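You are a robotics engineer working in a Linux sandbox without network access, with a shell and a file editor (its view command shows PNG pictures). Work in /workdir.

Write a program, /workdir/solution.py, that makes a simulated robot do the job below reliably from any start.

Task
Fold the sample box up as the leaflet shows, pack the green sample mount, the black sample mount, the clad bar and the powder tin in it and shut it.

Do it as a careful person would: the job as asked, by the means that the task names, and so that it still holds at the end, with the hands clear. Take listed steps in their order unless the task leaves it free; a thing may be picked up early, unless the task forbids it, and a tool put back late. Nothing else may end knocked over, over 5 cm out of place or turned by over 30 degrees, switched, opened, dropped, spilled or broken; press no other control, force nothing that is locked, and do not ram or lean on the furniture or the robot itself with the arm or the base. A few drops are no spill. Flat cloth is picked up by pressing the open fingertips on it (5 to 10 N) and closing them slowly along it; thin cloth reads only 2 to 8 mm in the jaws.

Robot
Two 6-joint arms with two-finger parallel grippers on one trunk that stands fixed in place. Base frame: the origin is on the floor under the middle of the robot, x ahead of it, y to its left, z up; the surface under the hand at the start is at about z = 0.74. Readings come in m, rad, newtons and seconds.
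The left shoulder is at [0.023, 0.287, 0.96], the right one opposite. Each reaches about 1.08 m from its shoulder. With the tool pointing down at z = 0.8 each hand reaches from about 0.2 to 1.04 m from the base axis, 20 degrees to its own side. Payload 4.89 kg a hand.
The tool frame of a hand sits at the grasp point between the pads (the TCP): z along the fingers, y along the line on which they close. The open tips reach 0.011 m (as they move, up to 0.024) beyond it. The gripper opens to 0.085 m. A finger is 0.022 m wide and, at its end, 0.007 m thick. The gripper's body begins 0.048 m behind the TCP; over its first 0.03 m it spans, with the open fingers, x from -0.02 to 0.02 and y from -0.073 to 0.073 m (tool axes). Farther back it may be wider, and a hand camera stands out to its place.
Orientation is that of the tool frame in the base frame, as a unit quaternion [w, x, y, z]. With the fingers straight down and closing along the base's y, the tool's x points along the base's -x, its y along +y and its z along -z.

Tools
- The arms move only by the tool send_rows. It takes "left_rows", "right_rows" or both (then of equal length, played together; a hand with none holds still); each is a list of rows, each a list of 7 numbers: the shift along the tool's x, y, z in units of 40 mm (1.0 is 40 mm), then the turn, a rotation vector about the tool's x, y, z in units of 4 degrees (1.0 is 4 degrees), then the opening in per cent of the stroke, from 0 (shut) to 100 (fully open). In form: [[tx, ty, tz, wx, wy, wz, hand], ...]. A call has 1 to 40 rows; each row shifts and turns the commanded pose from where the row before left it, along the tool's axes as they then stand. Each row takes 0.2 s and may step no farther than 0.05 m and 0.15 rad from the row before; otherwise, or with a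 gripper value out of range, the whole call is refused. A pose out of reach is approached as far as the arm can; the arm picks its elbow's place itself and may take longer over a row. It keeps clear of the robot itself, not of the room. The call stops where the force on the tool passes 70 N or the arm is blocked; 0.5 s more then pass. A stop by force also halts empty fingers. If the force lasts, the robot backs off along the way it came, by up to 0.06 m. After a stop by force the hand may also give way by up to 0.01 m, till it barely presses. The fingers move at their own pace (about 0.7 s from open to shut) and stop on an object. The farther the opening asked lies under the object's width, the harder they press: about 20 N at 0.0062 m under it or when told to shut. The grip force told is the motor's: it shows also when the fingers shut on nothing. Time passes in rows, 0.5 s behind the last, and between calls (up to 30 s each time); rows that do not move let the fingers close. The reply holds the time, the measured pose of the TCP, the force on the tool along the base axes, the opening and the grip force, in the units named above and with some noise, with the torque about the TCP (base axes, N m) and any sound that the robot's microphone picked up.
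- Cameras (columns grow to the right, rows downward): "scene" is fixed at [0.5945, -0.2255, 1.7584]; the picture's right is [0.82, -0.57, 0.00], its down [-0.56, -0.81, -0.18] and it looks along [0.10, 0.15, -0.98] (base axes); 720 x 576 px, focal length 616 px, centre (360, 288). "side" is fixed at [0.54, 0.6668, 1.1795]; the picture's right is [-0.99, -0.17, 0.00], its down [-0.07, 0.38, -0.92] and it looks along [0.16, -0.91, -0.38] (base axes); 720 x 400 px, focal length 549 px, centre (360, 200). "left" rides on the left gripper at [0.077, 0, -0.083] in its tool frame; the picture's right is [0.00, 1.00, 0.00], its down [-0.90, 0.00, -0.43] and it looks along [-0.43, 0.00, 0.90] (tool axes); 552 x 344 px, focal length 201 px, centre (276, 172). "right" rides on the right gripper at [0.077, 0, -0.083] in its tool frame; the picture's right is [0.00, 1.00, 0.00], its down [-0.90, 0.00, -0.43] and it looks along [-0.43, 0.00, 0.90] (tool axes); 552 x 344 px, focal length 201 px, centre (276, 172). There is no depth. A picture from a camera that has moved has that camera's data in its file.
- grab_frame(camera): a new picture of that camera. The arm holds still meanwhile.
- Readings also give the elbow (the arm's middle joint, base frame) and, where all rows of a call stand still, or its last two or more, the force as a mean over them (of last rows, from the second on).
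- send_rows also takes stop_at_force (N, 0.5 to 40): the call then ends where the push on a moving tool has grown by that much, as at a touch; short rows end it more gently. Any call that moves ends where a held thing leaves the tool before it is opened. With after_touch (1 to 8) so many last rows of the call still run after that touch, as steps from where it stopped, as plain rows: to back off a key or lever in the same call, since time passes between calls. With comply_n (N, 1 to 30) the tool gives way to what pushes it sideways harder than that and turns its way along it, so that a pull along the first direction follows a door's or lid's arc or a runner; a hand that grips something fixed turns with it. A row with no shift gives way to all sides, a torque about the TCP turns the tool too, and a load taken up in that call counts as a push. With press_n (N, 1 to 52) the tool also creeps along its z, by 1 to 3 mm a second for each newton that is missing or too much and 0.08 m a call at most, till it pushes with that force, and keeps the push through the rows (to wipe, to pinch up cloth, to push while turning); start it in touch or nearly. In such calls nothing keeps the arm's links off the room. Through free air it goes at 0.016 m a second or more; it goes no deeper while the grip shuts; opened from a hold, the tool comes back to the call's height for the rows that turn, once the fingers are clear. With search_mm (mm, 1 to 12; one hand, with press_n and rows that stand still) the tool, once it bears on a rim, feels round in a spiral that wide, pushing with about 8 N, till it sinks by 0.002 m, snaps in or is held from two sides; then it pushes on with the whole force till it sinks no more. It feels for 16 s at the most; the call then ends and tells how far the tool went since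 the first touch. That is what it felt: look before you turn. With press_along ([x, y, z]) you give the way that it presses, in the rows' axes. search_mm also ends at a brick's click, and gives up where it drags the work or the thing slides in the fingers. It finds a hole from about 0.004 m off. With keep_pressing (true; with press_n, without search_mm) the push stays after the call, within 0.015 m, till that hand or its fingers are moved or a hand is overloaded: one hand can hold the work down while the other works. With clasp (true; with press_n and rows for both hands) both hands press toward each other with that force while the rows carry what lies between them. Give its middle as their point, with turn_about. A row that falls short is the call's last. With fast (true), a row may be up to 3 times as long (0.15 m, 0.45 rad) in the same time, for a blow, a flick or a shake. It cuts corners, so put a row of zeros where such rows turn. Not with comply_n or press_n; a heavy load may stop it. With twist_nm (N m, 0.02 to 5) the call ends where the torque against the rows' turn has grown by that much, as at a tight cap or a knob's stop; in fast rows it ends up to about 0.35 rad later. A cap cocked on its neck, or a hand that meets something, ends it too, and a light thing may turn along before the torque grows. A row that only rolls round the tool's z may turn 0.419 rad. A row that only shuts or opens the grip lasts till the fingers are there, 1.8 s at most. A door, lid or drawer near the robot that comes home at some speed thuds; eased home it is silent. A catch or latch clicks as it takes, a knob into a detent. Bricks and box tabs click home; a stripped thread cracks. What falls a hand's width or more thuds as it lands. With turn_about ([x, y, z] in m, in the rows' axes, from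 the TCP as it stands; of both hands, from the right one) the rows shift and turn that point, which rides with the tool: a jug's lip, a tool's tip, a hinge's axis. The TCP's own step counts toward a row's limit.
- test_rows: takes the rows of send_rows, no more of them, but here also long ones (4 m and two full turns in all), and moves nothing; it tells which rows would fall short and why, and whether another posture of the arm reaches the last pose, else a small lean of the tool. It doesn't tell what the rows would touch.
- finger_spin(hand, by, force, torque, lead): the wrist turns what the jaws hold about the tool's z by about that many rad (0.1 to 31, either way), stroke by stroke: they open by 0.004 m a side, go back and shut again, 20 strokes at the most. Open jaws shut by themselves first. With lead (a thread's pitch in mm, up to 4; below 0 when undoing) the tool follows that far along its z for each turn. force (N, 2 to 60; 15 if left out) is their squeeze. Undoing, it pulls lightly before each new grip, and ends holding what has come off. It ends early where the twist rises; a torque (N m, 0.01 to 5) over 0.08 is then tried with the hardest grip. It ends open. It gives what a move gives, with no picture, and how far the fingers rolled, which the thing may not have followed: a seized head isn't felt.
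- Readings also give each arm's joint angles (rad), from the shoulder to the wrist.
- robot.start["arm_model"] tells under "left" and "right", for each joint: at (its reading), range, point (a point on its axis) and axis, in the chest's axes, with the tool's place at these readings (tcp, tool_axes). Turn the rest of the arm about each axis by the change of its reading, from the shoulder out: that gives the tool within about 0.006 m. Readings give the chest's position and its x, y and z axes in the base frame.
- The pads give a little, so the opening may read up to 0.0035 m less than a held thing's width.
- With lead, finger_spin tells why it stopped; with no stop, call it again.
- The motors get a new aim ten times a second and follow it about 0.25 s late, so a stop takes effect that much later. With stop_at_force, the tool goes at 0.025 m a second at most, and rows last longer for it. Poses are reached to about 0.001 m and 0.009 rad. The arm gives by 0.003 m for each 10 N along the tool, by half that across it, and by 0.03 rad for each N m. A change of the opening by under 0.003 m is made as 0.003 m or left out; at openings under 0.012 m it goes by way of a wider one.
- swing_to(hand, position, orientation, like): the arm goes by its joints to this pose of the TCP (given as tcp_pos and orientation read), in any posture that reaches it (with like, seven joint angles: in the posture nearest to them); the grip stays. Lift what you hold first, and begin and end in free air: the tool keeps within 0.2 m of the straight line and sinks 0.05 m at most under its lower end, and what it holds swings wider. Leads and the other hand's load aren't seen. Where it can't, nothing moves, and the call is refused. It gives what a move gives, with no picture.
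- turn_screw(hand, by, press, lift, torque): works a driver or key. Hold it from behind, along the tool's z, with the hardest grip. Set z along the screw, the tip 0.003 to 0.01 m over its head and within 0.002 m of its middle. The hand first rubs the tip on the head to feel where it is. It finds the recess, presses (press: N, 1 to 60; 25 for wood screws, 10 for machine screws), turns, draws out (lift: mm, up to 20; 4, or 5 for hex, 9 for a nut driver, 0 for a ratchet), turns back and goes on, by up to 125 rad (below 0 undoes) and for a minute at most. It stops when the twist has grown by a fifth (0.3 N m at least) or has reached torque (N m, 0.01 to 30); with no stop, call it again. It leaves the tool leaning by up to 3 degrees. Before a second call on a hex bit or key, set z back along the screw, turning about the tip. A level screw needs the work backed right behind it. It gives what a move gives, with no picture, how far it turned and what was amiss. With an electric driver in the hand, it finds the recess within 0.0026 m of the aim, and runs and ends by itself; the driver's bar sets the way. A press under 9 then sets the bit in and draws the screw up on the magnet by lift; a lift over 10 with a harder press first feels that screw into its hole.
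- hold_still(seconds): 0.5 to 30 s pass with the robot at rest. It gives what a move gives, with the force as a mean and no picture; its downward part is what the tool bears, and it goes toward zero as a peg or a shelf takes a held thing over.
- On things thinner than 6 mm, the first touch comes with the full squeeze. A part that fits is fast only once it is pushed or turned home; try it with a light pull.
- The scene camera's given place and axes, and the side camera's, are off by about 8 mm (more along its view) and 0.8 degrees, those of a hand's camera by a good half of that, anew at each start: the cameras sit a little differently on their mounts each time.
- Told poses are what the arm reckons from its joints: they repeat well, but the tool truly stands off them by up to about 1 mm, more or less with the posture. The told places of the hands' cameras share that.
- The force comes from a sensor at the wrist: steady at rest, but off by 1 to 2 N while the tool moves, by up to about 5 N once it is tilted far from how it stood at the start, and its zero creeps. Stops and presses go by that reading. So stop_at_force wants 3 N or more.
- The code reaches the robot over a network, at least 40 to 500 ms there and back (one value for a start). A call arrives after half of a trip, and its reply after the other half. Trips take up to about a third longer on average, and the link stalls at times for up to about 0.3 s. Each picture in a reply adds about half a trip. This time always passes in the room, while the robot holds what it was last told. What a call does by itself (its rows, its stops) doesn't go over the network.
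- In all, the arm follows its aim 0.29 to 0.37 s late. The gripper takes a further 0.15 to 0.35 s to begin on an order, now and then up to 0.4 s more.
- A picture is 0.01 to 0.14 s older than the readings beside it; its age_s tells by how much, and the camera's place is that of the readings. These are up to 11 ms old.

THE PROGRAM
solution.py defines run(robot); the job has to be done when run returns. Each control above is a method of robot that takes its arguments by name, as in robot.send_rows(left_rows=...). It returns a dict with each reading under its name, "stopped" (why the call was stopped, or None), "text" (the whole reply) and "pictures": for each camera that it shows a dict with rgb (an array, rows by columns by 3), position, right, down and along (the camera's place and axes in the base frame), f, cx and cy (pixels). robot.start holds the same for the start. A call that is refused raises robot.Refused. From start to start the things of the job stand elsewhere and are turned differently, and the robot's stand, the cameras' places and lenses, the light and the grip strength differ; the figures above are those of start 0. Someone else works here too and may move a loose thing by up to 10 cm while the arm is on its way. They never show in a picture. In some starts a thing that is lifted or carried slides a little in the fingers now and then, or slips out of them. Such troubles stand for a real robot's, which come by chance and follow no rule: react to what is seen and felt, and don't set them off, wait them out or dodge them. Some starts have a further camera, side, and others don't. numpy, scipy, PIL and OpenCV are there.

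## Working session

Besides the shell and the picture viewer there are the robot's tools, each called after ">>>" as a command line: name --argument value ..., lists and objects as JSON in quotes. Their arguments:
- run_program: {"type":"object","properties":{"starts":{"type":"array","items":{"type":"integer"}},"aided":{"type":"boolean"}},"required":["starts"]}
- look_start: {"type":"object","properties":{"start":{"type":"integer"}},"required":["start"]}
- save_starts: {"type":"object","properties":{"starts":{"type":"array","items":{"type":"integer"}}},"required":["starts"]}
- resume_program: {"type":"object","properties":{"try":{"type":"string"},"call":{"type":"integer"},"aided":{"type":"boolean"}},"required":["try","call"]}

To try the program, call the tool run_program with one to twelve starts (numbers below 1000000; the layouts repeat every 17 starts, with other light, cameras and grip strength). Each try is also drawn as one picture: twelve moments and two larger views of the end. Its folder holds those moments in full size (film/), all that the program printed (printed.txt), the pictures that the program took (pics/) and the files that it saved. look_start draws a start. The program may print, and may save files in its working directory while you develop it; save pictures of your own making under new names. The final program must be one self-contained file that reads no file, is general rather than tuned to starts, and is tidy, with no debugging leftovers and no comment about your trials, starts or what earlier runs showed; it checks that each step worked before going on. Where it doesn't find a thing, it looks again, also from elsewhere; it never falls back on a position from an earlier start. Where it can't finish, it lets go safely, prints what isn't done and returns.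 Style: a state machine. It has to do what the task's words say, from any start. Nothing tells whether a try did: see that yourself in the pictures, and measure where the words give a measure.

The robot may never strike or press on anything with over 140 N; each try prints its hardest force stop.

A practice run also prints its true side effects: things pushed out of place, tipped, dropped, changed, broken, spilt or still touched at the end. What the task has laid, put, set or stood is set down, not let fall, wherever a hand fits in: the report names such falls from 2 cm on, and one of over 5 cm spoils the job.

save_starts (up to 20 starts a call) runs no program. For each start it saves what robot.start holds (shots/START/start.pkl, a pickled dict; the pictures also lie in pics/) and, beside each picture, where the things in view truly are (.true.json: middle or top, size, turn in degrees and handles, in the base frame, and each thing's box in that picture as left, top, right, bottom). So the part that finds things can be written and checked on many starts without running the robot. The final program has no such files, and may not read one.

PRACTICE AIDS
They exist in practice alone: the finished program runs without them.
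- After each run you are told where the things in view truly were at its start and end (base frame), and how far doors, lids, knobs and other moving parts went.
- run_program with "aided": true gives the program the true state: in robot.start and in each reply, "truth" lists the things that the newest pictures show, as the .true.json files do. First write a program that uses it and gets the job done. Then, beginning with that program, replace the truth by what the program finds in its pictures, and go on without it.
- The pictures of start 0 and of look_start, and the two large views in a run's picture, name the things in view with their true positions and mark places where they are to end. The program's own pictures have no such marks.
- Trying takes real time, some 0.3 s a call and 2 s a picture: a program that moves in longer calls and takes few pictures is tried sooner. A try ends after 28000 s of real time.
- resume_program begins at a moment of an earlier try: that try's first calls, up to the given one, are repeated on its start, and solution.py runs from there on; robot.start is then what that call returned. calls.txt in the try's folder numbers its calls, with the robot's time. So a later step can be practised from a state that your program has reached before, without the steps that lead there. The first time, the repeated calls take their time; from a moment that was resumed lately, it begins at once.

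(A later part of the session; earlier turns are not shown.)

```bash
cd /workdir && cat src/40_robot* src/45_plans*
```

```text
# ---------------------------------------------------------------- the robot

HANDS = ("left", "right")
OTHER = {"left": "right", "right": "left"}
SIDE = {"left": 1, "right": -1}
STROKE = 85.3
CAMERA_EDGE, BACK_EDGE = (11, 0, 0), (-11, 0, 0)
Pose = namedtuple("Pose", "point axes opening step", defaults=(0.0, 40.0))
TABLE = Place(0, 0, 0)


class Trouble(Exception):
    """A step did not go as it should."""


def tip_length(opening):
    """How far the fingertips reach beyond the TCP."""
    return float(np.sqrt(57.5 ** 2 - (opening / 2 - 5.7) ** 2) - 33)


def down(camera, lean=0.0, toward=None):
    """Tool axes with the fingers down, the camera on this heading and the wrist leaning."""
    x = heading(camera)
    return turn(np.cross(Z, heading(camera if toward is None else toward)), lean) \
        @ np.stack([x, np.cross(-Z, x), -Z], 1)


def tip_pose(place, point, axes, opening=0.0, edge=(0, 0, 0)):
    """The pose that brings the fingertips (or one edge of them) to a point, in a place's axes."""
    axes = place.axes @ axes
    return Pose(place.to_table(point) - axes @ (vec(*edge) + Z * tip_length(opening)), axes, opening)


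def raised(pose, by):
    return pose._replace(point=pose.point + Z * by)


def slow(step, *poses):
    return [pose._replace(step=step) for pose in poses]


def gripper_balls(pose):
    """Balls (x, y, z, radius) that roughly fill the gripper and its camera."""
    tip, half = tip_length(pose.opening), pose.opening / 2
    balls = [(77, 0, -90, 24), (0, 0, -85, 36), (0, 0, -115, 40), (0, 0, -155, 40)]
    for s in (1, -1):
        balls += [(x, s * (half + 3.5), tip - z, 6.5) for x in (5, -5) for z in (6, 15)]
        balls += [(0, s * (half + 5), tip - 28, 13)]
        balls += [(0, s * ((half + 11) * (1 - t) + (46 + half / 5) * t), (tip - 44) * (1 - t) - 62 * t, 18)
                  for t in (0, 0.33, 0.67, 1)]
    balls = np.array(balls)
    return np.c_[pose.point + balls[:, :3] @ pose.axes.T, balls[:, 3]]


class Arm:
    """The kinematics of one arm, to tell what it reaches and where its links then are."""

    JOINTS = [0, 1, 3, 4, 5, 6]

    def __init__(self, start, hand):
        model = start["arm_model"][hand]
        chest = from_base(start["chest position"])
        self.zero, self.limits, points, self.ways = (
            np.array(model[key])[self.JOINTS] for key in ("at", "range", "point", "axis"))
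        self.points = chest + 1000 * points
        self.tool = Pose(chest + 1000 * np.array(model["tcp"]),
                         Rotation.from_matrix(np.array(model["tool_axes"]).T).as_matrix())

    def chain(self, angles):
        """The tool's place and axes at these joint angles, and each joint's place and axis."""
        axes, shift, points, ways = np.eye(3), np.zeros(3), [], []
        for point, way, angle in zip(self.points, self.ways, np.degrees(angles - self.zero)):
            points.append(axes @ point + shift)
            ways.append(axes @ way)
            joint = turn(ways[-1], angle)
            axes, shift = joint @ axes, joint @ (shift - points[-1]) + points[-1]
        return axes @ self.tool.point + shift, axes @ self.tool.axes, np.array(points), np.array(ways)

    def solve(self, pose):
        """Joint angles for the pose with the elbow well bent, or None."""
        angles = self.zero
        for _ in range(30):
            point, axes, points, ways = self.chain(angles)
            miss = np.r_[pose.point - point, 300 * Rotation.from_matrix(pose.axes @ axes.T).as_rotvec()]
            if np.abs(miss).max() < 0.5:
                return angles if angles[2] > 0.3 else None
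            slopes = np.vstack([np.cross(ways, point - points).T, 300 * ways.T])
            change = slopes.T @ np.linalg.solve(slopes @ slopes.T + 10 * np.eye(6), miss)
            angles = np.clip(angles + change / max(1, np.abs(change).max() / 0.4),
                             self.limits[:, 0] + 0.1, self.limits[:, 1] - 0.1)
        return None

    def within_reach(self, pose):
        """The pose, drawn back toward the shoulder as far as it takes to reach it."""
        back = unit((self.points[0] - pose.point) * (1, 1, 0))
        drawn = (pose._replace(point=pose.point + back * by) for by in range(0, 160, 20))
        return next((near for near in drawn if self.solve(near) is not None), pose)

    def balls(self, angles):
        """Balls that roughly fill the links."""
        point, axes, joints, _ = self.chain(angles)
        across, wrist = unit(joints[1] - joints[0]), point - 242 * axes[:, 2]
        links = [(joints[1], joints[2] + 131 * across, 58), (joints[2] + 131 * across, joints[2], 58),
                 (joints[2], joints[3], 44), (joints[3] - 15 * across, joints[4], 42),
                 (joints[4] + 30 * unit(joints[4] - wrist), wrist, 42),
                 (wrist - 25 * axes[:, 2], point - 170 * axes[:, 2], 42)]
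        return np.array([(*(a + (b - a) * t), radius) for a, b, radius in links
                         for t in np.linspace(0, 1, int(np.linalg.norm(b - a) / 35) + 2)])


class Hands:
    """Moves the two hands through poses given in table coordinates."""

    GIVE = vec(0.2, 0.2, 0.4)  # mm per newton along the tool's axes

    def __init__(self, robot):
        self.robot = robot
        self.reply = robot.start
        self.arms = {hand: Arm(robot.start, hand) for hand in HANDS}
        self.aim = {hand: self.measured(hand) for hand in HANDS}
        self.heard = ""

    def measured(self, hand):
        w, *xyz = self.reply[hand + "_orientation"]
        return Pose(from_base(self.reply[hand + "_tcp_pos"]), Rotation.from_quat([*xyz, w]).as_matrix(),
                    min(self.opening(hand), STROKE))

    def opening(self, hand):
        return max(0.0, 1000 * self.reply[hand + "_opening"])

    def force(self, hand):
        return np.array(self.reply[hand + "_contact_force"])

    def tip(self, hand, edge=(0, 0, 0)):
        pose = self.measured(hand)
        return pose.point + pose.axes @ (vec(*edge) + Z * tip_length(pose.opening))

    def balls(self, hand):
        angles = np.array(self.reply[hand + "_joint angles"])[Arm.JOINTS]
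        return np.vstack([self.arms[hand].balls(angles), gripper_balls(self.measured(hand))])

    def take_aim(self, hand, loaded=True):
        """Reckons the arm's aim anew from where the tool is and what pushes it."""
        point, axes, *_ = self.measured(hand)
        if loaded:
            point = point - axes @ (self.GIVE * (axes.T @ self.force(hand)))
        self.aim[hand] = Pose(point, axes, self.aim[hand].opening)

    def picture(self, camera):
        return self.robot.grab_frame(camera=camera)["pictures"][camera]

    def wait(self, seconds):
        self.reply = self.robot.hold_still(seconds=seconds)

    def row_poses(self, ways):
        """Cuts the ways into rows; hands that move together keep step from pose to pose."""
        now, rows = {hand: self.aim[hand] for hand in ways}, []
        for k in range(max(map(len, ways.values()))):
            goal = {hand: way[min(k, len(way) - 1)] for hand, way in ways.items()}
            twist = {h: Rotation.from_matrix(now[h].axes.T @ goal[h].axes).as_rotvec() for h in ways}
            count = int(np.ceil(max(max(np.linalg.norm(goal[h].point - now[h].point) / goal[h].step,
                                        np.linalg.norm(twist[h]) / 0.13, 1) for h in ways) - 1e-6))
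            for t in np.arange(1, count + 1) / count:
                rows.append({h: Pose(now[h].point + t * (goal[h].point - now[h].point),
                                     now[h].axes @ Rotation.from_rotvec(t * twist[h]).as_matrix(),
                                     now[h].opening + t * (goal[h].opening - now[h].opening))
                             for h in ways})
            now = goal
        return rows

    def row(self, hand, pose):
        last, self.aim[hand] = self.aim[hand], pose
        twist = Rotation.from_matrix(last.axes.T @ pose.axes).as_rotvec()
        return [*map(float, last.axes.T @ (pose.point - last.point) / 40),
                *map(float, np.degrees(twist) / 4), float(np.clip(100 * pose.opening / STROKE, 0, 100))]

    def move_both(self, ways, **options):
        """Plays the ways. Tells "touch" or "loss" (of a held thing) if that ended the move."""
        rows = self.row_poses(ways)
        for first in range(0, len(rows), 40):
            self.reply = self.robot.send_rows(**options, **{
                hand + "_rows": [self.row(hand, row[hand]) for row in rows[first:first + 40]]
                for hand in ways})
            self.heard += "".join(line for line in self.reply["text"].split("\n") if "heard" in line)
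            stop = self.reply["stopped"]
            meant = {hand: self.aim[hand].point for hand in ways}
            if stop or "press_n" in options:
                for hand in ways:
                    self.take_aim(hand)
            if stop and "left the tool" in stop:
                return "loss"
            if stop and "changed" in stop and "stop_at_force" in options:
                return "touch"
            if stop:
                raise Trouble(stop)
            for hand in ways:
                if "press_n" not in options and np.linalg.norm(self.measured(hand).point - meant[hand]) > 35:
                    self.take_aim(hand)
                    raise Trouble(f"the {hand} hand fell short")
        return None

    def move(self, hand, *poses, **options):
        return self.move_both({hand: poses}, **options)

    def insist(self, ways):
        """Moves on where the card only slid along open fingers."""
        for _ in range(4):
            if self.move_both(ways) is None:
                return

    def shift(self, hand, by, step=40.0, **options):
        pose = self.aim[hand]
        return self.move(hand, pose._replace(point=pose.point + by, step=step), **options)

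    def feel(self, hand, by, force=4.0):
        """Moves gently until something is touched; tells whether it was."""
        return self.shift(hand, by, 3.0, stop_at_force=force) == "touch"

    def grip(self, hand, opening, rows=4):
        self.insist({hand: [self.aim[hand]._replace(opening=opening)] * rows})

    def press(self, hand, force, shift=(0, 0, 0)):
        """Presses straight down, and keeps pressing until the hand is moved."""
        pose = self.aim[hand]
        self.move(hand, *[pose._replace(point=pose.point + shift)] * 6, press_n=force, keep_pressing=True,
                  press_along=[float(v) for v in pose.axes.T @ -Z])

    def travel_way(self, hand, goal, height):
        """Up, across with the fingertips at least this high, and down to the goal."""
        start, end = (self.arms[hand].within_reach(raised(pose, max(0, height + 6 - gripper_balls(pose)[4:, 2].min())))
                      for pose in (self.aim[hand]._replace(step=40.0), goal._replace(step=40.0)))
        middle = Pose((start.point + end.point) / 2, down(180), end.opening)
        if Rotation.from_matrix(start.axes.T @ end.axes).magnitude() > 2.0:
            return [start, middle, end, goal]
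        return [start, end, end, goal]

    def travel(self, height, **goals):
        self.move_both({hand: self.travel_way(hand, goal, height) for hand, goal in goals.items()})
        for hand in goals:
            if np.linalg.norm(self.measured(hand).point - self.aim[hand].point) > 2.5:
                self.take_aim(hand, loaded=False)
                self.move(hand, goals[hand])


# ---------------------------------------------------------------- planning

PIVOT = vec(30, 0, 0)
WORK_SPACE = np.array([(-200, -165, 0), (325, -165, 0), (325, 165, 0), (-200, 165, 0)], float)
CARRY_HEIGHT = 48.0
Grasp = namedtuple("Grasp", "hand width camera lean")


def stations(table):
    """Where the box is worked on: with its front over the table's edge, and with its lid in reach."""
    x, y = np.clip(600, table.front + 100, table.front + 125), min(-150, table.line - 170)
    return Place(x, y, 5), Place(min(x, 600), y, 5)


def between(start, end, count):
    """Places that take the blank from one place to another, turning it about its pivot."""
    a, b = start.to_table(PIVOT), end.to_table(PIVOT)
    return [about_pivot(a + t * (b - a), start.yaw + t * wrap(end.yaw - start.yaw))
            for t in np.arange(1, count + 1) / count]


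def about_pivot(point, yaw):
    return Place(*(point - turn(Z, yaw) @ PIVOT)[:2], wrap(yaw))


def strokes(start, goal):
    """The places between strokes. A wide turn is made on the spot, with the lid going round the right."""
    twist = (goal.yaw - start.yaw + 150) % 360 - 150
    if abs(twist) <= 45:
        return [goal]
    spot, count = goal.to_table(PIVOT) - 25 * Y, int(np.ceil(abs(twist) / 55))
    there = int(np.linalg.norm(start.to_table(PIVOT) - spot) < 50)
    return [about_pivot(spot, start.yaw + twist * k / count) for k in range(there, count)] + [goal]


def room_needed(box, folds, goals, works):
    """The part of the table that the blank sweeps on its way and that the fingers need round it."""
    places = [box]
    for goal in goals:
        places += between(places[-1], goal, 12)
    return Area.within([outline for place in places for outline in folded_outlines(place, folds)]
                       + [place.to_table(WORK_SPACE) for place in works])


def carried(pose, start, end):
    """The pose, moved along with something that goes from one place to another."""
    return pose._replace(point=end.to_table(start.from_table(pose.point)),
                         axes=end.axes @ start.axes.T @ pose.axes)


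def grasp_pose(grasp, place, lift=0.0, spread=0.0):
    """The hand at an item, the lowest edge of its fingertips just over the item's foot."""
    axes = down(grasp.camera, grasp.lean)
    pose = tip_pose(place, Z * (3.5 + 11 * abs(sin(grasp.lean)) + lift), axes, grasp.width)
    return pose._replace(opening=min(grasp.width + spread, STROKE))


def grasps(name, leans):
    """Ways to take an item; the camera's heading counts from the item's own."""
    item = ITEMS[name]
    if item.length == item.width:
        ways = [(item.width, camera) for camera in range(0, 360, 15)]
    else:
        ways = [(item.width, 0), (item.width, 180), (item.length, 90), (item.length, 270)]
    return [Grasp(hand, width, camera, lean) for hand in HANDS for width, camera in ways for lean in leans]


class Surroundings:
    """What a hand has to keep clear of while it moves one item."""

    def __init__(self, arms, table, clutter, box, folds, others):
        self.arms, self.table, self.clutter = arms, table, clutter
        rims = folded_rims(box, folds)[0]
        self.points = np.vstack([rims[rims[:, 2] > 5], [(0, 0, -500)]]
                                + [item_points(name, place) for name, place in others.items()])

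    def hand_room(self, pose):
        """The gripper's least distance from anything. Clutter, its height unknown, counts less higher up."""
        balls = gripper_balls(pose)
        middles, radii = balls[:, :3], balls[:, 3]
        things = np.linalg.norm(middles[:, None] - self.points, axis=2).min(1)
        clutter = self.clutter.distance(middles) + 0.6 * np.maximum(middles[:, 2] - radii - 25, 0)
        return (np.minimum(things, clutter) - radii).min()

    def arm_fits(self, hand, pose):
        """Whether the arm reaches the pose without winding up its wrist or nearing the wall."""
        angles = self.arms[hand].solve(pose) if abs(wrap(bearing(pose.axes[:, 0]))) > 55 else None
        if angles is None:
            return False
        balls = np.vstack([self.arms[hand].balls(angles), gripper_balls(pose)])
        return (balls[:, 1] - balls[:, 3]).min() > self.table.wall + 15

    def choose(self, options, least=1.0):
        """Of (choice, hand, poses, cost), the roomiest and cheapest choice that the arm can do."""
        rooms = [min(self.hand_room(pose) for pose in poses) for _, _, poses, _ in options]
        for k in np.argsort([cost - min(room, 20) for (*_, cost), room in zip(options, rooms)]):
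            choice, hand, poses, _ = options[k]
            if rooms[k] > least and all(self.arm_fits(hand, pose) for pose in poses):
                return choice
        return None


def grasp_cost(grasp, place, box):
    """Upright grasps across the narrow way, by the hand on that side, come first."""
    across = SIDE[grasp.hand] * (place.y - box.y) < -60
    return abs(grasp.lean) / 4 + grasp.width / 10 + 25 * across \
        + abs(wrap(place.yaw + grasp.camera - 180)) / 40
```

```bash
cd /workdir && cat src/50_job* && cat dev/hook.py dev/build.py dev/sub.py
```

```text
# ---------------------------------------------------------------- the job

REST = {"left": Pose(vec(330, 400, 260), down(180)), "right": Pose(vec(310, -360, 260), down(180))}
Hold = namedtuple("Hold", "hand x y camera lean toward force")
HOLD_FLOOR = {hand: Hold(hand, 35, 45 * s, 90 * s, 12, 90 * s, 48) for hand, s in SIDE.items()}
HOLD_LID = {"left": Hold("left", 150, 40, 90, 15, 135, 48), "right": Hold("right", 150, -35, -90, 12, -90, 48)}
HOLD_FRONT = Hold("left", -30, 35, 135, 20, 150, 30)

# A crease is made by bending a panel as far as `bend`; it then springs back to about `rest`.
Crease = namedtuple("Crease", "hand hold hinge length camera edge bend rest least")
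CREASES = {
    "right side": Crease("right", HOLD_FLOOR["left"], (0, -91.5), 39.5, -90, BACK_EDGE, 152, 90, 84),
    "left side": Crease("left", HOLD_FLOOR["right"], (0, 91.5), 39.5, 90, BACK_EDGE, 152, 90, 84),
    "right wing": Crease("right", HOLD_LID["left"], (195, -87), 31.3, -90, BACK_EDGE, 118, 66, 54),
    "left wing": Crease("left", HOLD_LID["right"], (195, 87), 31.3, 90, BACK_EDGE, 118, 66, 54),
    "flap": Crease("right", HOLD_LID["left"], (258.5, -40), 31.8, 180, CAMERA_EDGE, 160, 95, 86),
}
ROLLED = {"front wall": 53.0, "wall top": 58.0, "inner wall": 24.0}
LOCKED = {"front wall": 89.0, "wall top": 88.0, "inner wall": 93.0}


def on_lid(back, lid, along, inward):
    """The x and z of a point that lies along the lid and inward of it, in box coordinates."""
    return (76.5 + 39 * cos(back) + along * cos(back + lid) - inward * sin(back + lid),
            1.5 + 39 * sin(back) + along * sin(back + lid) + inward * cos(back + lid))


class Job:
    """The state machine. Each state acts and looks; what is then known decides on the next state."""

    TRIES = {"place": 10, "park": 4, "pack": 5, "survey": 4}

    def __init__(self, robot):
        self.hands = Hands(robot)
        self.errors = {camera: np.zeros(6) for camera in (*HANDS, "scene")}
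        self.box = self.table = self.clutter = self.holding = self.carrying = None
        self.folds = dict(FLAT)
        self.items = {}
        self.done = set()
        self.visits = Counter()

    def run(self):
        state = self.next_state()
        while state and self.visits[state] < self.TRIES.get(state[0], 3):
            self.visits[state] += 1
            try:
                getattr(self, state[0])(*state[1:])
                state = self.next_state()
            except (Trouble, self.hands.robot.Refused) as trouble:
                print(f"{' '.join(state)}: {trouble}")
                self.visits["recover",] = self.visits["recover",] * (state == ("recover",))
                state = ("recover",)
        self.withdraw()
        if state:
            print(f"Gave up at '{' '.join(state)}'. Not done: {', '.join(self.left_to_do())}.")
        else:
            print("The box is folded, packed and shut.")

    def next_state(self):
        if self.table is None:
            return ("survey",)
        if "shut" in self.done:
            return None
        if len(self.items) < len(ITEMS):
            return ("find_items",)
        state = self.next_fold() or next((("pack", n) for n in ITEMS if not self.packed(n)), ("shut",))
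        goal = self.station(state)
        if state[0] not in ("pack", "shut"):
            room = self.room_needed()
            for name, place in self.items.items():
                if not self.packed(name) and room.distance(item_points(name, place)).min() < 4:
                    return ("park", name)
        if np.linalg.norm((self.box.origin - goal.origin) / (14, 25, 1)) > 1 or abs(wrap(self.box.yaw - goal.yaw)) > 9:
            return ("place", *state)
        return state

    def next_fold(self):
        def creased(name):
            return self.folds[name] >= CREASES[name].least

        if "lock" not in self.done:
            for side in ("right", "left"):
                if side not in self.done and not creased(side + " side"):
                    return ("crease", side + " side")
            for side in ("left", "right"):
                if side not in self.done:
                    return ("turn_ears", side)
            return ("lock_front",) if self.folds["wall top"] > 35 else ("roll_front",)
        if self.folds["back wall"] < 25:
            for name in ("right wing", "flap", "left wing"):
                if not creased(name):
                    return ("crease", name)
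            return ("raise_back",)
        return None

    def station(self, state):
        at_edge, near = stations(self.table)
        return near if "lock" in self.done and state[0] not in ("pack", "shut") else at_edge

    def room_needed(self):
        works = stations(self.table)
        return room_needed(self.box, self.folds, strokes(self.box, works[0]), works)

    def packed(self, name):
        return "lock" in self.done and name in self.items \
            and (np.abs(self.box.from_table(self.items[name].origin)[:2]) < (66, 82)).all()

    def left_to_do(self):
        folding = ["folding the box"] if self.table is None or self.next_fold() else []
        return folding + [f"packing the {name}" for name in ITEMS if not self.packed(name)] + ["shutting the box"]

    # ------------------------------------------------------------ looking

    def view(self, camera):
        picture = self.hands.picture(camera)
        return View(camera, picture, self.errors[camera], np.vstack([self.hands.balls(hand) for hand in HANDS]))

    def look(self, *cameras, unsure=()):
        """Finds the box near its last place, and measures the folds that may have changed."""
        views = [self.view(camera) for camera in cameras]
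        fit = self.measure(views, self.box, unsure)
        if fit.match < 0.5:
            place = search_box(views[-1], self.folds, self.box, 130, self.box.yaw + np.arange(-45, 46, 3))
            fit = self.measure(views, fit_box(views[-1:], place or self.box, self.folds).place, unsure)
        if fit.match < 0.5 or fit.doubt > 1.0:
            raise Trouble("the box is not as expected")
        self.settle_on(fit)
        return views

    def measure(self, views, place, unsure):
        folds = dict(self.folds)
        for name in unsure:
            folds[name] = scan_fold(views, place, folds, name, np.arange(0, 126, 5.0))
        return fit_box(views, place, folds, unsure)

    def settle_on(self, fit):
        for name in [name for name in self.items if self.packed(name)]:
            x, y, _ = fit.place.to_table(self.box.from_table(self.items[name].origin))
            self.items[name] = Place(x, y, self.items[name].yaw + fit.place.yaw - self.box.yaw)
        self.box, self.folds = fit.place, fit.folds

    def look_for_items(self, view, x=None, y=None):
        """Notes the items that the view shows, and forgets those that it shows to be gone."""
        x = x or (self.table.front, self.table.front + 500)
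        y = y or (self.table.wall, min(self.table.line + 250, 450))
        found = ItemFinder(view, self.box, self.folds).find(x, y)
        for name, place in list(self.items.items()):
            points = item_points(name, place)
            if x[0] < place.x < x[1] and y[0] < place.y < y[1] and view.shows(points).all() \
                    and not card_between(self.box, self.folds, view.eye, points[-12:]).any():
                del self.items[name]
        self.items.update(found)

    def survey(self):
        """Finds the flat blank, learns from it how the cameras sit, and maps the table."""
        self.hands.travel(240, **REST)
        scene = self.view("scene")
        place = search_box(scene, FLAT)
        if place is None:
            place = self.search_with_hands(lambda view: search_box(view, FLAT))
        self.box = fit_box([scene], place, FLAT).place
        middle = Place(*self.box.to_table((60, 0, 0))[:2], (self.box.yaw + 90) % 180 - 90 + 10 * self.visits["survey",] - 10)
        spots = {"right": [((-40, -40, 130), down(-90, 8, 180)), ((-110, 0, 140), down(180, 5))],
                 "left": [((-70, 60, 140), down(90, 15, 135)), ((-130, 10, 140), down(180, 15, 135))]}
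        views = [scene]
        for hand in spots:
            for point, axes in spots[hand]:
                self.hands.travel(130, **{hand: tip_pose(middle, point, axes)})
                views.append(self.view(hand))
            self.hands.travel(180, **{hand: REST[hand]})
        places = [search_box(view, FLAT, self.box, 50, self.box.yaw + np.arange(-4, 5, 2)) for view in views]
        if None in places:
            raise Trouble("a camera does not show the blank")
        box, errors, sound = calibrate(views, places)
        if not sound:
            raise Trouble("the cameras do not agree on the blank")
        self.box, self.errors = box, errors
        scene = self.view("scene")
        self.table = find_table(scene, box)
        if self.table is None:
            raise Trouble("the table's edges are not in sight")
        self.map_table(scene)

    def map_table(self, scene):
        self.look_for_items(scene)
        self.clutter = find_clutter(scene, self.table, self.box, self.folds, self.items)

    def search_with_hands(self, find):
        """Looks over the table with the hands' cameras until `find` finds something."""
        front = self.table.front if self.table else 480
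        for hand, spots in (("left", [(60, 60), (60, -120)]), ("right", [(60, -380), (220, -380), (60, -220)])):
            for x, y in spots:
                self.hands.travel(200, **{hand: tip_pose(TABLE, (front + x, y, 200), down(180, 10))})
                found = find(self.view(hand))
                if found:
                    break
            self.hands.travel(200, **{hand: REST[hand]})
            if found:
                return found
        raise Trouble("nothing found")

    def find_items(self):
        def all_found(view):
            self.look_for_items(view)
            return len(self.items) == len(ITEMS)

        self.let_go(to_rest=True)
        if not all_found(self.view("scene")):
            self.search_with_hands(all_found)
        self.clutter = find_clutter(self.view("scene"), self.table, self.box, self.folds, self.items)

    # ------------------------------------------------------------ holding and moving the box

    def at(self, point, axes, opening=0.0, edge=(0, 0, 0), step=40.0):
        return tip_pose(self.box, point, axes, opening, edge)._replace(step=step)

    def headroom(self):
        """A height at which fingertips pass over the box."""
        return max(70.0, folded_rims(self.box, self.folds)[0][:, 2].max() + 20)

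    def let_go(self, to_rest=False):
        """Takes both hands off the box, each to its own side."""
        self.holding = None
        height = max(self.headroom(), 175 * to_rest)
        x, y, _ = self.box.to_table(PIVOT)
        aside = {hand: tip_pose(TABLE, (min(x, 680), max(y + 200 * s, self.table.wall + 210), height + 20), down(180))
                 for hand, s in SIDE.items()}
        self.hands.travel(height, **(REST if to_rest else aside))

    def hold(self, hold):
        """Pins the box to the table with one hand's shut fingers."""
        if self.holding == hold:
            return
        self.let_go()
        axes = down(hold.camera, hold.lean, hold.toward)
        self.hands.travel(self.headroom(), **{hold.hand: self.at((hold.x, hold.y, 60), axes)})
        self.look(*HANDS, "scene")
        self.hands.move(hold.hand, self.at((hold.x, hold.y, 9), axes, step=20))
        self.hands.press(hold.hand, hold.force)
        self.hands.press(hold.hand, hold.force, self.hands.force(hold.hand) * (0.4, 0.4, 0))
        if self.hands.force(hold.hand)[2] < 0.7 * hold.force or self.hands.tip(hold.hand)[2] > 10:
            raise Trouble("the box is not pinned down")
        self.holding = hold

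    def place(self, *next_state):
        """One stroke that slides the box toward its station: with two hands while it is flat."""
        goal = strokes(self.box, self.station(next_state))[0]
        self.let_go()
        if max(self.folds.values()) < 30:
            halfway = between(self.box, goal, 2)[0].yaw
            fingers = {hand: (PIVOT + heading(90 * s - halfway) * 105, down(90 * s - halfway, 15, 145 * s - halfway))
                       for hand, s in SIDE.items()}
        else:
            fingers = {"left": (vec(20, 0, 0), down(120, 15))}
        self.hands.travel(self.headroom(), **{
            hand: self.at(point + 60 * Z, axes) for hand, (point, axes) in fingers.items()})
        self.look(*fingers, "scene")
        self.hands.move_both({hand: [self.at(point + 11 * Z, axes, step=20)]
                              for hand, (point, axes) in fingers.items()})
        for hand in fingers:
            if not self.hands.feel(hand, -12 * Z):
                raise Trouble("no card under the finger")
        way = between(self.box, goal, 16)
        self.hands.move_both({hand: [carried(raised(self.hands.aim[hand], -5), self.box, place)._replace(step=8)
                                     for place in [self.box] + way] for hand in fingers})
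        self.settle_on(Fit(goal, self.folds, 1, 0))
        self.hands.move_both({hand: slow(4, raised(self.hands.aim[hand], 12)) for hand in fingers})
        self.let_go()
        self.look(*HANDS, "scene")

    # ------------------------------------------------------------ folding

    def hover(self, hand, pose, unsure=()):
        """Brings the hand over its work and looks at the box from there."""
        self.hands.travel(self.headroom(), **{hand: pose})
        self.look(*HANDS, "scene", unsure=unsure)
        self.hands.take_aim(hand, loaded=False)

    def feel_edge(self, hand, edge, way, expected):
        """Feels inward for a cut edge of the card; tells how far outside `expected` it lies."""
        if self.hands.feel(hand, -12 * self.box.axes @ way):
            off = (self.box.from_table(self.hands.tip(hand, edge)) - expected) @ way
            if abs(off) < 3.5:
                return off
        raise Trouble("the card's edge is not where it was seen")

    def crease(self, name):
        """Lifts a panel by its edge, gets under it, and bends it over far enough to stay up."""
        crease, hands = CREASES[name], self.hands
        hand, length, way = crease.hand, crease.length, PANELS[name].way
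        hinge, axes, grip = vec(*crease.hinge, 0), down(crease.camera), length - 7

        def at(out, z, step):
            return self.at(hinge + way * out + Z * z, axes, 0, crease.edge, step)

        def arc(angles, radius, step):
            return [at(radius * cos(a) + 1.3 * sin(a), 1.5 + radius * sin(a) - 1.3 * cos(a), step) for a in angles]

        self.hold(crease.hold)
        self.hover(hand, at(length + 6, 60, 40))
        hands.move(hand, at(length + 6, 6, 20))
        if not hands.feel(hand, -10 * Z) or abs(hands.tip(hand)[2]) > 2.8:
            raise Trouble("no bare table beside the " + name)
        hinge[2] = hands.tip(hand)[2]
        hands.move(hand, at(length + 6, 4, 5))
< truncated lines 307-502 >
..._table(place.origin)[1]), 0))
        is_round = ITEMS[name].length == ITEMS[name].width
        for grasp in grasps(name, [0]):
            for yaw in np.array((180, 90, 270)) - grasp.camera if is_round else (90, 270):
                way = [Place(gate[0], gate[1], place.yaw), Place(gate[0], gate[1], self.box.yaw + yaw),
                       Place(x, y, self.box.yaw + yaw)]
                poses = [grasp_pose(grasp, place, lift, 18) for lift in (0, 75)] + [grasp_pose(grasp, way[-1], CARD, 9)]
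                poses += [grasp_pose(grasp, spot, CARRY_HEIGHT) for spot in between(place, way[0], 2)]
                twist = abs(wrap(way[-1].yaw - place.yaw))
                options.append(((grasp, way), grasp.hand, poses, grasp_cost(grasp, place, self.box) + twist / 40))
        choice = self.surroundings(name).choose(options)
        if choice is None:
            return self.park(name)
        return self.carry(name, *choice, CARD)

    def carry(self, name, grasp, way, floor):
        """Takes the item, carries it low by way of these places, and sets it down by touch."""
        hands, hand, planned = self.hands, grasp.hand, self.items[name]
        hands.travel(175, **{hand: grasp_pose(grasp, planned, 75, 18)})
        self.look_for_items(self.view(hand), (planned.x - 60, planned.x + 60), (planned.y - 60, planned.y + 60))
        place = self.items.get(name)
        if place is None or np.linalg.norm(place.origin - planned.origin) > 10:
            return
        is_round = ITEMS[name].length == ITEMS[name].width
        place = place._replace(yaw=planned.yaw + (not is_round) * ((place.yaw - planned.yaw + 90) % 180 - 90))
        hands.take_aim(hand, loaded=False)
        hands.move(hand, grasp_pose(grasp, place, 35, 18)._replace(step=20))
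        if hands.move(hand, *slow(5, grasp_pose(grasp, place, 0, 18)), stop_at_force=6):
            raise Trouble(f"the fingers came down on something at the {name}")
        hands.grip(hand, grasp.width - 10, 5)
        if not -5 < hands.opening(hand) - grasp.width < 3:
            raise Trouble(f"the {name} is not between the fingers")
        self.carrying = (hand, grasp_pose(grasp, place, 0, -10), grasp.width)
        poses = [grasp_pose(grasp, spot, CARRY_HEIGHT, -10)._replace(step=20) for spot in [place] + way]
        if hands.move(hand, *poses) or hands.opening(hand) < grasp.width - 6:
            self.carrying = None
            del self.items[name]
            raise Trouble(f"the {name} slipped out of the fingers")
        self.set_down(grasp_pose(grasp, way[-1], floor, -10))
        self.items[name] = way[-1]
        hands.shift(hand, 60 * Z, 20)
        self.look_for_items(self.view(hand), (way[-1].x - 40, way[-1].x + 40), (way[-1].y - 40, way[-1].y + 40))

    def set_down(self, pose):
        """Lowers the held item until it stands, and opens the fingers."""
        hand, _, width = self.carrying
        if self.hands.move(hand, raised(pose, 14)._replace(step=5), stop_at_force=5) == "touch":
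            raise Trouble("the item came down on something")
        self.hands.feel(hand, -18 * Z, 3.5)
        self.hands.grip(hand, width + 9)
        self.carrying = None

    # ------------------------------------------------------------ shutting

    def on_lid_corner(self, back, lid, along, tilt, y, over=0.0, lean=30.0, opening=44.0, step=8.0):
        """The right hand with one finger on the lid and the other, if open, beside the right wing."""
        axes = turn(Y, tilt) @ down(180, lean, -90)
        x, z = on_lid(back, lid, along, -CARD / 2)
        edge = (11 * np.clip((180 - back - lid - tilt) / 5, -1, 1), opening / 2, 0)
        return self.at(vec(x, y, z) + over * axes[:, 2], axes, opening, edge, step)

    def at_left_wing(self, lid, y, step):
        x, z = on_lid(90, lid, 112, 22)
        return self.at((x, y, z), turn(Y, 0.7 * (90 - lid)) @ down(90, 25), 0, BACK_EDGE, step)

    def shut(self):
        """Brings the lid over, steers the wings inside the sides and the flap inside the front."""
        hands, corner, wing = self.hands, self.on_lid_corner, self.at_left_wing

        def front(x, z, step=40.0):
            return self.at((x, 45, z), down(180, 20), 0, BACK_EDGE, step)

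        self.let_go()
        self.look(*HANDS, "scene", unsure=["back wall", "lid"])
        hands.travel(self.headroom(), left=front(-71, 52), right=self.at((250, -90, 160), down(180, 30, -90), 44))
        hands.press("left", 12)
        hands.move("right", self.at((250, -80, 130), down(180, 30, -90), 44), corner(38, 0, 141, 10, -65, 22, step=20))
        hands.insist({"right": [corner(*angles, -65, over) for *angles, over in (
            (50, 0, 141, 12, 22), (65, 0, 141, 15, 22), (80, 0, 130, 25, 0), (90, 5, 125, 35, 0),
            (90, 20, 120, 45, 0), (90, 35, 115, 45, 0), (90, 44, 112, 44, 0))]})
        hands.wait(5)
        hands.shift("left", self.box.axes @ (-10, 10, 25))
        hands.take_aim("left", loaded=False)
        hands.move("left", self.at((-80, 135, 110), down(120, 20)), wing(42, 115, 40), wing(42, 103, 4))
        hands.insist({"left": [wing(42, 83, 4)], "right": [corner(90, 44, 112, 44, -45, step=4)]})
        for lid in (52, 58, 65, 72):
            hands.insist({"left": [wing(lid - 2, 83, 5)], "right": [corner(90, lid, 112, 90 - lid, -45, step=5)]})
        hands.insist({"left": [wing(70, 110, 5)], "right": [corner(90, 72, 112, 18, -45, lean=0, step=5)]})
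        hands.move_both({"left": [self.at((-60, 125, 90), down(130, 20)), self.at((-110, 60, 75), down(180, 20)), front(-80, 51)],
                         "right": [corner(90, 72, 112, 18, -45, lean=0, opening=0)]})
        hands.move("left", front(-64, 51, 3))
        hands.move("right", corner(90, 80, 112, 10, -45, lean=0, opening=0, step=3))
        hands.move("left", front(-90, 56, 8))
        last = [corner(90, lid, 112, max(0, 90 - lid), -45, lean=0, opening=0, step=4) for lid in (85, 90, 93)]
        hands.move("right", *last, stop_at_force=15)
        hands.wait(7)
        hands.shift("right", 12 * Z, 4)
        self.folds.update({"back wall": 90.0, "lid": 90.0, "flap": 92.0, "left wing": 90.0, "right wing": 90.0})
        self.let_go()
        self.look(*HANDS, "scene", unsure=["lid"])
        if self.folds["lid"] > 85:
            self.done.add("shut")

    # ------------------------------------------------------------ when something goes wrong

    def free_hands(self):
        """Puts back what a hand carries, and lifts both hands off whatever they touch."""
        hands = self.hands
        if self.carrying:
            hand, origin, _ = self.carrying
            hands.take_aim(hand)
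            hands.move(hand, hands.aim[hand]._replace(point=vec(*hands.aim[hand].point[:2], origin.point[2] + CARRY_HEIGHT)),
                       raised(origin, CARRY_HEIGHT)._replace(step=20))
            self.set_down(origin)
        for hand in HANDS:
            hands.take_aim(hand)
            if hands.opening(hand) > 1.2:
                hands.grip(hand, min(hands.opening(hand) + 14, STROKE))
            hands.insist({hand: slow(6, raised(hands.aim[hand], max(0, 60 - hands.tip(hand)[2])))})
        self.holding = None

    def recover(self):
        """Takes the hands away and finds out afresh how the box and the items lie."""
        self.free_hands()
        self.hands.travel(200, **REST)
        if self.table is None:
            return
        scene = self.view("scene")
        place = search_box(scene, self.folds, self.box, 130, self.box.yaw + np.arange(-45, 46, 3)) or self.box
        self.settle_on(fit_box([scene], place, self.folds))
        self.let_go()
        unsure = [name for name in ("back wall", "lid", "flap", "left wing", "right wing")] if "lock" in self.done \
            else ["left side", "right side", *ROLLED]
        self.look(*HANDS, "scene", unsure=unsure)
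        self.map_table(scene)

    def withdraw(self):
        try:
            self.free_hands()
            self.hands.travel(200, **REST)
        except (Trouble, self.hands.robot.Refused) as trouble:
            print(f"The hands could not be taken all the way back: {trouble}")


def run(robot):
    Job(robot).run()


# ================= development hook (not part of the final program)
import pickle, time, traceback, base64
np.set_printoptions(precision=1, suppress=True, linewidth=200)
LOG = open("log.txt", "w"); SHOTS = open("shots.pkl", "wb")
def log(*a): print(*a, file=LOG, flush=True)
def short(n): return "".join(w[0] for w in n.replace("sample box ", "").replace("lid wing","wing").split()) if n not in ("flap", "sample box flap") else "fl"
class Spy:
    def __init__(s, r): s.r, s.start, s.Refused, s.n, s.job, s.T, s.seen = r, r.start, r.Refused, CALL0, None, {}, {}
    def __getattr__(s, name):
        def call(**k):
            rep = getattr(s.r, name)(**k); s.n += 1; J = s.job
            for t in rep.get("truth") or []: s.T[t["name"]] = t
            if name == "grab_frame":
                pickle.dump(dict(n=s.n, camera=k["camera"], balls=np.vstack([J.hands.balls(h) for h in HANDS]), truth=dict(s.T), box=J.box and tuple(J.box), folds=dict(J.folds), errors=J.errors), SHOTS); SHOTS.flush()
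                return rep
            J.hands.reply = rep; box = J.box or TABLE; msg = f"#{s.n} {rep['clock']:.0f}s " + ("wait" if name == "hold_still" else "".join(o[0] for o in k if "rows" not in o))
            for h in HANDS:
                f = box.axes.T @ J.hands.force(h)
                if h + "_rows" in k or name == "hold_still":
                    msg += f" |{h[0]} {box.from_table(J.hands.tip(h))} e{box.axes.T @ (J.hands.measured(h).point - J.hands.aim[h].point)} F{f.round().astype(int)} o{J.hands.opening(h):.1f}".replace("  ", " ").replace("[ ", "[")
                elif np.abs(f).max() > 4: msg += f" |{h[0]} F{f.round().astype(int)}"
            extra = [l[:70] for l in rep["text"].split("\n") if not l.startswith(("left_", "right_", "chest", "clock", "left joints", "right joints"))]
            log(msg, *extra, s.changes()); return rep
        return call
    def folds(s): return {short(n): round(t["now"]) for n, t in s.T.items() if "now" in t and n.startswith("sample box")}
    def changes(s):
        now = s.folds(); new = {k: v for k, v in now.items() if abs(s.seen.get(k, 0) - v) > 1}; s.seen.update(new)
        return " ".join(f"{k}:{v}" for k, v in new.items())
    def miss(s, place):
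        t = s.T.get("sample box")
        return "" if not t else f"miss {place.origin[:2] - np.array(t['centre'][:2]) * 1000} {(place.yaw - t['yaw']) % 180 - 90:.1f}"
class Stop(BaseException): pass
class DevJob(Job):
    def next_state(s):
        st = Job.next_state(s); spy = s.hands.robot
        log(f"== after #{spy.n} next {st} box {np.array(s.box) if s.box else None} cpu {time.process_time():.0f} true {' '.join(f'{k}:{v}' for k, v in spy.folds().items() if v)}")
        d = {k: v for k, v in s.__dict__.items() if k != "hands"}; d["aim"] = s.hands.aim; d["start"] = {k: spy.start[k] for k in ("arm_model", "chest position")}; d["T"] = spy.T
        pickle.dump(plain(d), open(f"state_{spy.n}.pkl", "wb"))
        if st and STOP and " ".join(st).startswith(STOP): raise Stop
        return st
    def measure(s, views, place, unsure):
        f = Job.measure(s, views, place, unsure); spy = s.hands.robot; T = spy.folds()
        log(f"   look#{spy.n} match {f.match:.2f} doubt {f.doubt:.2f} moved {f.place.origin[:2] - place.origin[:2]} {f.place.yaw - place.yaw:.1f}", spy.miss(f.place), *[f"{short(n)} {f.folds[n]:.0f}/{T.get(short(n))}" for n in unsure])
        if CHEAT and "sample box" in spy.T:
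            folds = {n: spy.T.get("sample box " + n.replace("wing", "lid wing"), spy.T.get("sample box " + n, {})).get("now", f.folds[n]) for n in PANELS}
            t = spy.T["sample box"]; true = Place(t["centre"][0] * 1000, t["centre"][1] * 1000, wrap(t["yaw"] + 90))
            g = fit_box(views, true, folds, (), (4, 2.5)); log(f"      cheat match {g.match:.2f} doubt {g.doubt:.2f}", spy.miss(g.place))
            return Fit(g.place if np.linalg.norm(g.place.origin - true.origin) < 2.2 and abs(wrap(g.place.yaw - true.yaw)) < 1 else true, folds, 1, 0)
        return f
    def look_for_items(s, view, *a):
        Job.look_for_items(s, view, *a); T = s.hands.robot.T
        log(f"   items#{s.hands.robot.n} {view.camera}", *[f"{n[:5]} {np.array(p)}" + (f" miss {np.linalg.norm(p.origin[:2] - np.array(T[n]['centre'][:2]) * 1000):.1f}" if n in T else "") for n, p in s.items.items()])
    def carry(s, name, grasp, way, *a):
        log("   carry", name, tuple(grasp), np.array(way[-1])); return Job.carry(s, name, grasp, way, *a)
    def survey(s):
        Job.survey(s); log("   table", np.array(s.table), s.hands.robot.miss(s.box), {k: v.round(1).tolist() for k, v in s.errors.items()})
KINDS = {c.__name__: c for c in (Place, Table, Hold, Pose)}
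def plain(v):
    if type(v).__name__ in KINDS: return ("NT", type(v).__name__, [plain(x) for x in v])
    if isinstance(v, Area): return ("AREA", np.packbits(v.distances == 0))
    if type(v) is dict: return {k: plain(x) for k, x in v.items()}
    if type(v) is tuple: return ("T", [plain(x) for x in v])
    return v
def rich(v):
    if type(v) is dict: return {k: rich(x) for k, x in v.items()}
    if type(v) is tuple:
        if v[0] == "NT": return KINDS[v[1]](*map(rich, v[2]))
        if v[0] == "AREA": return Area(np.unpackbits(v[1])[:Area.GRID[..., 0].size].reshape(Area.GRID.shape[:2]))
        return tuple(map(rich, v[1]))
    return v
_print = print
def print(*a, **k):
    if "file" not in k: log("!!", *a)
    _print(*a, **k)
def run(robot):
    spy = Spy(robot)
    if STATE:
        import zlib
        d = rich(pickle.loads(zlib.decompress(base64.b64decode(STATE)))); spy.start = {**d.pop("start"), **robot.hold_still(seconds=0.5)}; spy.T = d.pop("T"); spy.n += 1
    job = spy.job = DevJob(spy)
    if STATE:
        job.hands.aim = d.pop("aim"); job.__dict__.update(d)
    try: job.run()
    except Stop: pass
    except Exception: log(traceback.format_exc()); raise
# build.py [final] | [stop=STATE] [from=runs/xxx:CALL]
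import sys,glob,base64,zlib,pickle,re
A=dict(a.split('=',1) if '=' in a else (a,1) for a in sys.argv[1:])
s=''.join(open(f).read().rstrip('\n')+'\n\n' for f in sorted(glob.glob('/workdir/src/*.py'))).rstrip('\n')+'\n'
if 'final' not in A:
    st='';c0=0;first={}
    if 'from' in A:
        r,c0=A['from'].split(':'); st=base64.b64encode(zlib.compress(open(f'/workdir/runs/{r}/state_{c0}.pkl','rb').read())).decode()
        m=pickle.load(open('/workdir/shots/0/start.pkl','rb'))
    s+=f"\nSTOP={A.get('stop','')!r}\nCALL0={c0}\nSTATE={st!r}\nCHEAT={'cheat' in A}\n"+open('/workdir/dev/hook.py').read()
open('/workdir/solution.py','w').write(s); compile(s,'solution.py','exec')
def sub(f,*pairs):
    f='/workdir/'+f; s=open(f).read()
    for a,b in zip(pairs[::2],pairs[1::2]):
        assert s.count(a)==1,(a,s.count(a)); s=s.replace(a,b)
    open(f,'w').write(s)
```

```bash
cd /workdir && sed -n 300,505p src/50_job.py
```

```text
        self.hold(crease.hold)
        self.hover(hand, at(length + 6, 60, 40))
        hands.move(hand, at(length + 6, 6, 20))
        if not hands.feel(hand, -10 * Z) or abs(hands.tip(hand)[2]) > 2.8:
            raise Trouble("no bare table beside the " + name)
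        hinge[2] = hands.tip(hand)[2]
        hands.move(hand, at(length + 6, 4, 5))
        hands.take_aim(hand, loaded=False)
        hands.move(hand, at(length + 6, 0.2, 3))
        if self.folds[name] < 12:
            hinge += way * self.feel_edge(hand, crease.edge, way, hinge + way * length)
            hands.move(hand, at(grip, 0.2, 3), *arc((8, 16, 24, 32, 40), grip, 3),
                       at(length + 4, 0.6 * length, 10), at(length + 4, 5, 10), at(length + 3, 0.3, 4))
        hands.move(hand, at(grip + 2, 0.3, 3), *arc((10, 20, 30, 45, 60, 75, 90), grip, 3))
        if hands.tip(hand)[2] < grip - 5:
            raise Trouble("the finger is caught under the " + name)
        bend = min(crease.bend + 8 * (self.visits["crease", name] - 1) * (self.folds[name] > 40), 172)
        if bend < 135:
            hands.move(hand, *arc(np.linspace(90, bend, 4), grip, 3))
            hands.wait(7)
            hands.move(hand, *arc([95], grip, 8), at(length, grip, 8), at(length, 60, 20))
        else:
            height = 1.5 + length * sin(bend) - 1.5 * cos(bend)
            hands.move(hand, *arc([110], grip, 5), *arc([125], grip + 1, 5), *arc([138], grip + 3, 5),
                       at(-length - 1, height + 1, 3), at(-length - 1, height - 2, 3))
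            hands.wait(3)
            hands.shift(hand, Z * np.clip(1.3 * (hinge[2] + height - hands.tip(hand)[2]), -5, 5))
            hands.wait(4)
            hands.move(hand, at(6 - length, length + 8, 8), at(6 - length, 65, 20))
        self.folds[name] = crease.rest
        self.hover(hand, at(length - 10, 70, 40), unsure=[name])

    def turn_ears(self, hand):
        """Swings the two ears of one side in across the box, then sets the side upright again."""
        s, hands = SIDE[hand], self.hands
        axes, ears = down(90 * s), [hand + " back ear", hand + " front ear"]

        def at(end, angle, gap=0.0, z=20.0, step=10.0):
            along, across = vec(end * cos(angle), -s * sin(angle), 0), vec(end * sin(angle), s * cos(angle), 0)
            off = CARD / 2 + gap + 7 * abs(across[0]) + 11 * abs(across[1])
            return self.at(vec(73 * end, 91.5 * s, z) + 33 * along + off * across, axes, step=step)

        self.hold(HOLD_FLOOR[OTHER[hand]])
        self.hover(hand, self.at((0, 120 * s, 70), axes))
        for ear, end in zip(ears, (1, -1)):
            if self.folds[ear] < 80:
                start = min(-35, self.folds[ear] - 45) if self.folds[ear] < 40 else self.folds[ear] - 30
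                hands.move(hand, at(end, start, 12, 65, 40), at(end, start, 12, step=20),
                           *[at(end, angle) for angle in np.linspace(start + 5, 157, 14)])
                hands.wait(5)
                hands.move(hand, *[at(end, angle, step=15) for angle in (130, 100, 70)], at(end, 70, z=65, step=20))
                self.folds[ear] = 90.0
        hands.move(hand, *[self.at((0, y * s, z), axes, 0, BACK_EDGE, step) for y, z, step in (
            (107.5, 65, 40), (107.5, 30, 15), (89.3, 31.5, 4), (107.5, 30, 10), (107.5, 65, 20))])
        self.hover(hand, self.at((0, 110 * s, 80), axes), unsure=[hand + " side"] + ears)
        if min(self.folds[name] for name in ears + [hand + " side"]) >= 80:
            self.done.add(hand)

    def roll_front(self):
        """Lifts the front strip, which overhangs the table, and rolls it over the ears."""
        hands, axes, hinge = self.hands, down(180), vec(-76.5, 0, 0)

        def at(x, z, step):
            return self.at(hinge + vec(x + 76.5, 0, z), axes, 0, BACK_EDGE, step)

        self.hold(HOLD_FLOOR["left"])
        self.hover("right", at(-166, 70, 40))
        hands.move("right", at(-166, 8, 20), at(-166, -6, 4))
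        if self.folds["front wall"] < 8:
            hinge -= X * self.feel_edge("right", BACK_EDGE, -X, hinge - 83 * X)
        lift = [at(-76.5 - 79 * cos(a), 79 * sin(a) - max(6, 1 + a / 10), 3.5) for a in range(0, 101, 10)]
        roll = [at(x, z, 5) for x, z in ((-52, 65), (-42, 59), (-34, 53), (-30, 46), (-28, 40), (-28, 34),
                                         (-28, 28), (-30, 22), (-32, 17))]
        hands.move("right", *lift, *roll)
        hands.wait(5)
        hands.move("right", at(-24, 45, 10), at(-50, 70, 10), at(-100, 90, 10))
        self.folds.update(ROLLED)
        self.hover("right", at(-100, 100, 40), unsure=list(ROLLED))

    def straddle(self, outer, inner, step=4.0):
        """The right hand across the front wall, its two fingertips at these x and z."""
        outer, inner = vec(*outer), vec(*inner)
        x, z = (outer + inner) / 2
        return self.at((x, 0, z), down(-90, bearing(inner - outer), 180), np.linalg.norm(inner - outer), step=step)

    def lock_front(self):
        """Squeezes the inner wall against the front wall and pushes its tabs into the floor's slots."""
        hands, at = self.hands, self.straddle
        self.hold(HOLD_FLOOR["left"])
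        if self.folds["inner wall"] < 75:
            self.hover("right", at((-125, 80), (-70, 112), 40))
            hands.move("right", at((-112, 28), (-57, 60), 15))
            for outer, inner in (((-95, 28), (-40, 60)), ((-79, 28), (-26, 60)), ((-79, 28), (-40, 54)),
                                 ((-79, 28), (-40, 42)), ((-79, 27), (-43, 28)), ((-79, 20), (-48, 20)),
                                 ((-79, 16), (-54, 16)), ((-78, 14), (-60, 14))):
                hands.insist({"right": [at(outer, inner)]})
            hands.insist({"right": [at((-73.1, 14), (-73, 14))] * 5})
            for _ in range(14):
                if hands.opening("right") < 10.5:
                    break
                hands.shift("right", 1.5 * Z)
            else:
                raise Trouble("the inner wall does not come round")
        hands.heard = ""
        for _ in range(3):
            hands.grip("right", 30)
            hands.move("right", at((-88, 13), (-58, 13), 10))
            hands.take_aim("right", loaded=False)
            hands.insist({"right": [at((-73.1, 13), (-73, 13))] * 6})
            while hands.heard.count("click") < 2 and hands.force("right")[2] < 40 and hands.aim["right"].point[2] > 18:
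                hands.shift("right", -1.5 * Z)
            if hands.heard.count("click") >= 2:
                break
        hands.grip("right", 30)
        hands.move("right", at((-88, 70), (-58, 70), 15))
        hands.move("right", *[self.at((-72, 0, 70), down(-90))] * 3, self.at((-72, 0, 48), down(-90), step=10))
        hands.press("right", 25)
        hands.move("right", self.at((-72, 0, 70), down(-90), step=10))
        self.folds.update(LOCKED)
        self.hover("right", self.at((-40, -20, 90), down(-90)), unsure=["front wall"])
        if hands.heard.count("click") < 2 or self.folds["front wall"] < 80:
            raise Trouble("the tabs did not click home")
        self.done.add("lock")

    def raise_back(self):
        """Lifts the lid by its right wing until the back wall stands, and creases it there."""
        hands = self.hands

        def at(angle, opening=0.0, inward=20.5, step=8.0):
            x, z = on_lid(angle, 0, 65, inward)
            return self.at((x, -94 if opening else -88, z), down(180, 30 - 0.85 * angle, 0), opening, (0, 0, -10), step)

        self.hold(HOLD_FRONT)
        start = self.folds["back wall"]
        self.hover("right", at(start, 38, 90, 40))
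        hands.move("right", at(start, 38, 50, 20), at(start, 38, step=10), at(start))
        hands.grip("right", 0)
        if not 1.2 < hands.opening("right") < 6:
            raise Trouble("the wing is not between the fingers")
        if hands.move("right", *[at(angle) for angle in np.linspace(start, 93, 9)]):
            raise Trouble("the wing slipped from the fingers")
        hands.wait(7)
        hands.insist({"right": [at(angle) for angle in (85, 75, 65, 50)]})
        hands.insist({"right": [at(50, 38)] * 4})
        hands.move("right", at(50, 38, 80, 15))
        self.folds["back wall"] = 45.0
        self.let_go()
        self.look(*HANDS, "scene", unsure=["back wall"])

    # ------------------------------------------------------------ moving the items

    def surroundings(self, name):
        others = {other: place for other, place in self.items.items() if other != name}
        return Surroundings(self.hands.arms, self.table, self.clutter, self.box, self.folds, others)

    def parking_spot(self, name):
        """The nearest spot of bare table that is out of the way and easy for a hand to get at."""
        front, wall, line = self.table
        spots = table_grid(8, 0, (front + 45, min(front + 450, 860)), (wall + 185, min(line, 150) + 120)).reshape(-1, 3)
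        room = np.minimum(self.room_needed().distance(spots) - ITEMS[name].length / 2 + 35, self.clutter.distance(spots) - 15)
        for other, place in self.items.items():
            if other != name:
                room = np.minimum(room, np.linalg.norm(spots - place.origin, axis=1) - 35)
        far = np.linalg.norm(spots - self.items[name].origin, axis=1)
        return spots[np.argmin(far + 30 * np.maximum(50 - room, 0))]

    def park(self, name):
        """Sets an item down where it is out of the way."""
        self.let_go(to_rest=True)
        self.map_table(self.look("scene")[0])
        if name not in self.items:
            return
        place, spot = self.items[name], self.parking_spot(name)
        goal = Place(spot[0], spot[1], place.yaw)
        grasp = self.surroundings(name).choose([
            (grasp, grasp.hand, [grasp_pose(grasp, spot, lift, 18) for spot in (place, goal) for lift in (0, 75)],
             grasp_cost(grasp, place, self.box)) for grasp in grasps(name, (0, 12, -12, 24, -24, 34, -34))])
        if grasp is None:
            raise Trouble("no way to take hold of the " + name)
        self.carry(name, grasp, [goal], 0.0)

    def slot(self, name):
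        """The item's own place in the box or, if that is taken, the nearest free one."""
        item = ITEMS[name]
        spots = table_grid(2, 0, (-64 + item.width / 2, 69 - item.width / 2),
                           (-76 + item.length / 2, 77 - item.length / 2)).reshape(-1, 3)
        cost = np.linalg.norm(spots[:, :2] - item.slot, axis=1)
        rim = spots[:, None] + item_rim(item, 90)[0]
        for other, place in self.items.items():
            if other != name and self.packed(other):
                taken = self.box.from_table(item_points(other, place)[:24])
                gap = np.linalg.norm(rim[:, :, None] - taken, axis=3).min((1, 2))
                cost += 100 * np.maximum(6 - gap, 0)
        return self.box.to_table(spots[np.argmin(cost)])

    def pack(self, name):
        """Sets an item down on the box's floor."""
        self.let_go(to_rest=True)
        self.map_table(self.look("scene")[0])
        if name not in self.items or self.packed(name):
            return
        place, (x, y, _), options = self.items[name], self.slot(name), []
        gate = self.box.to_table((-10, np.copysign(205, self.box.from_table(place.origin)[1]), 0))
        is_round = ITEMS[name].length == ITEMS[name].width
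        for grasp in grasps(name, [0]):
            for yaw in np.array((180, 90, 270)) - grasp.camera if is_round else (90, 270):
```

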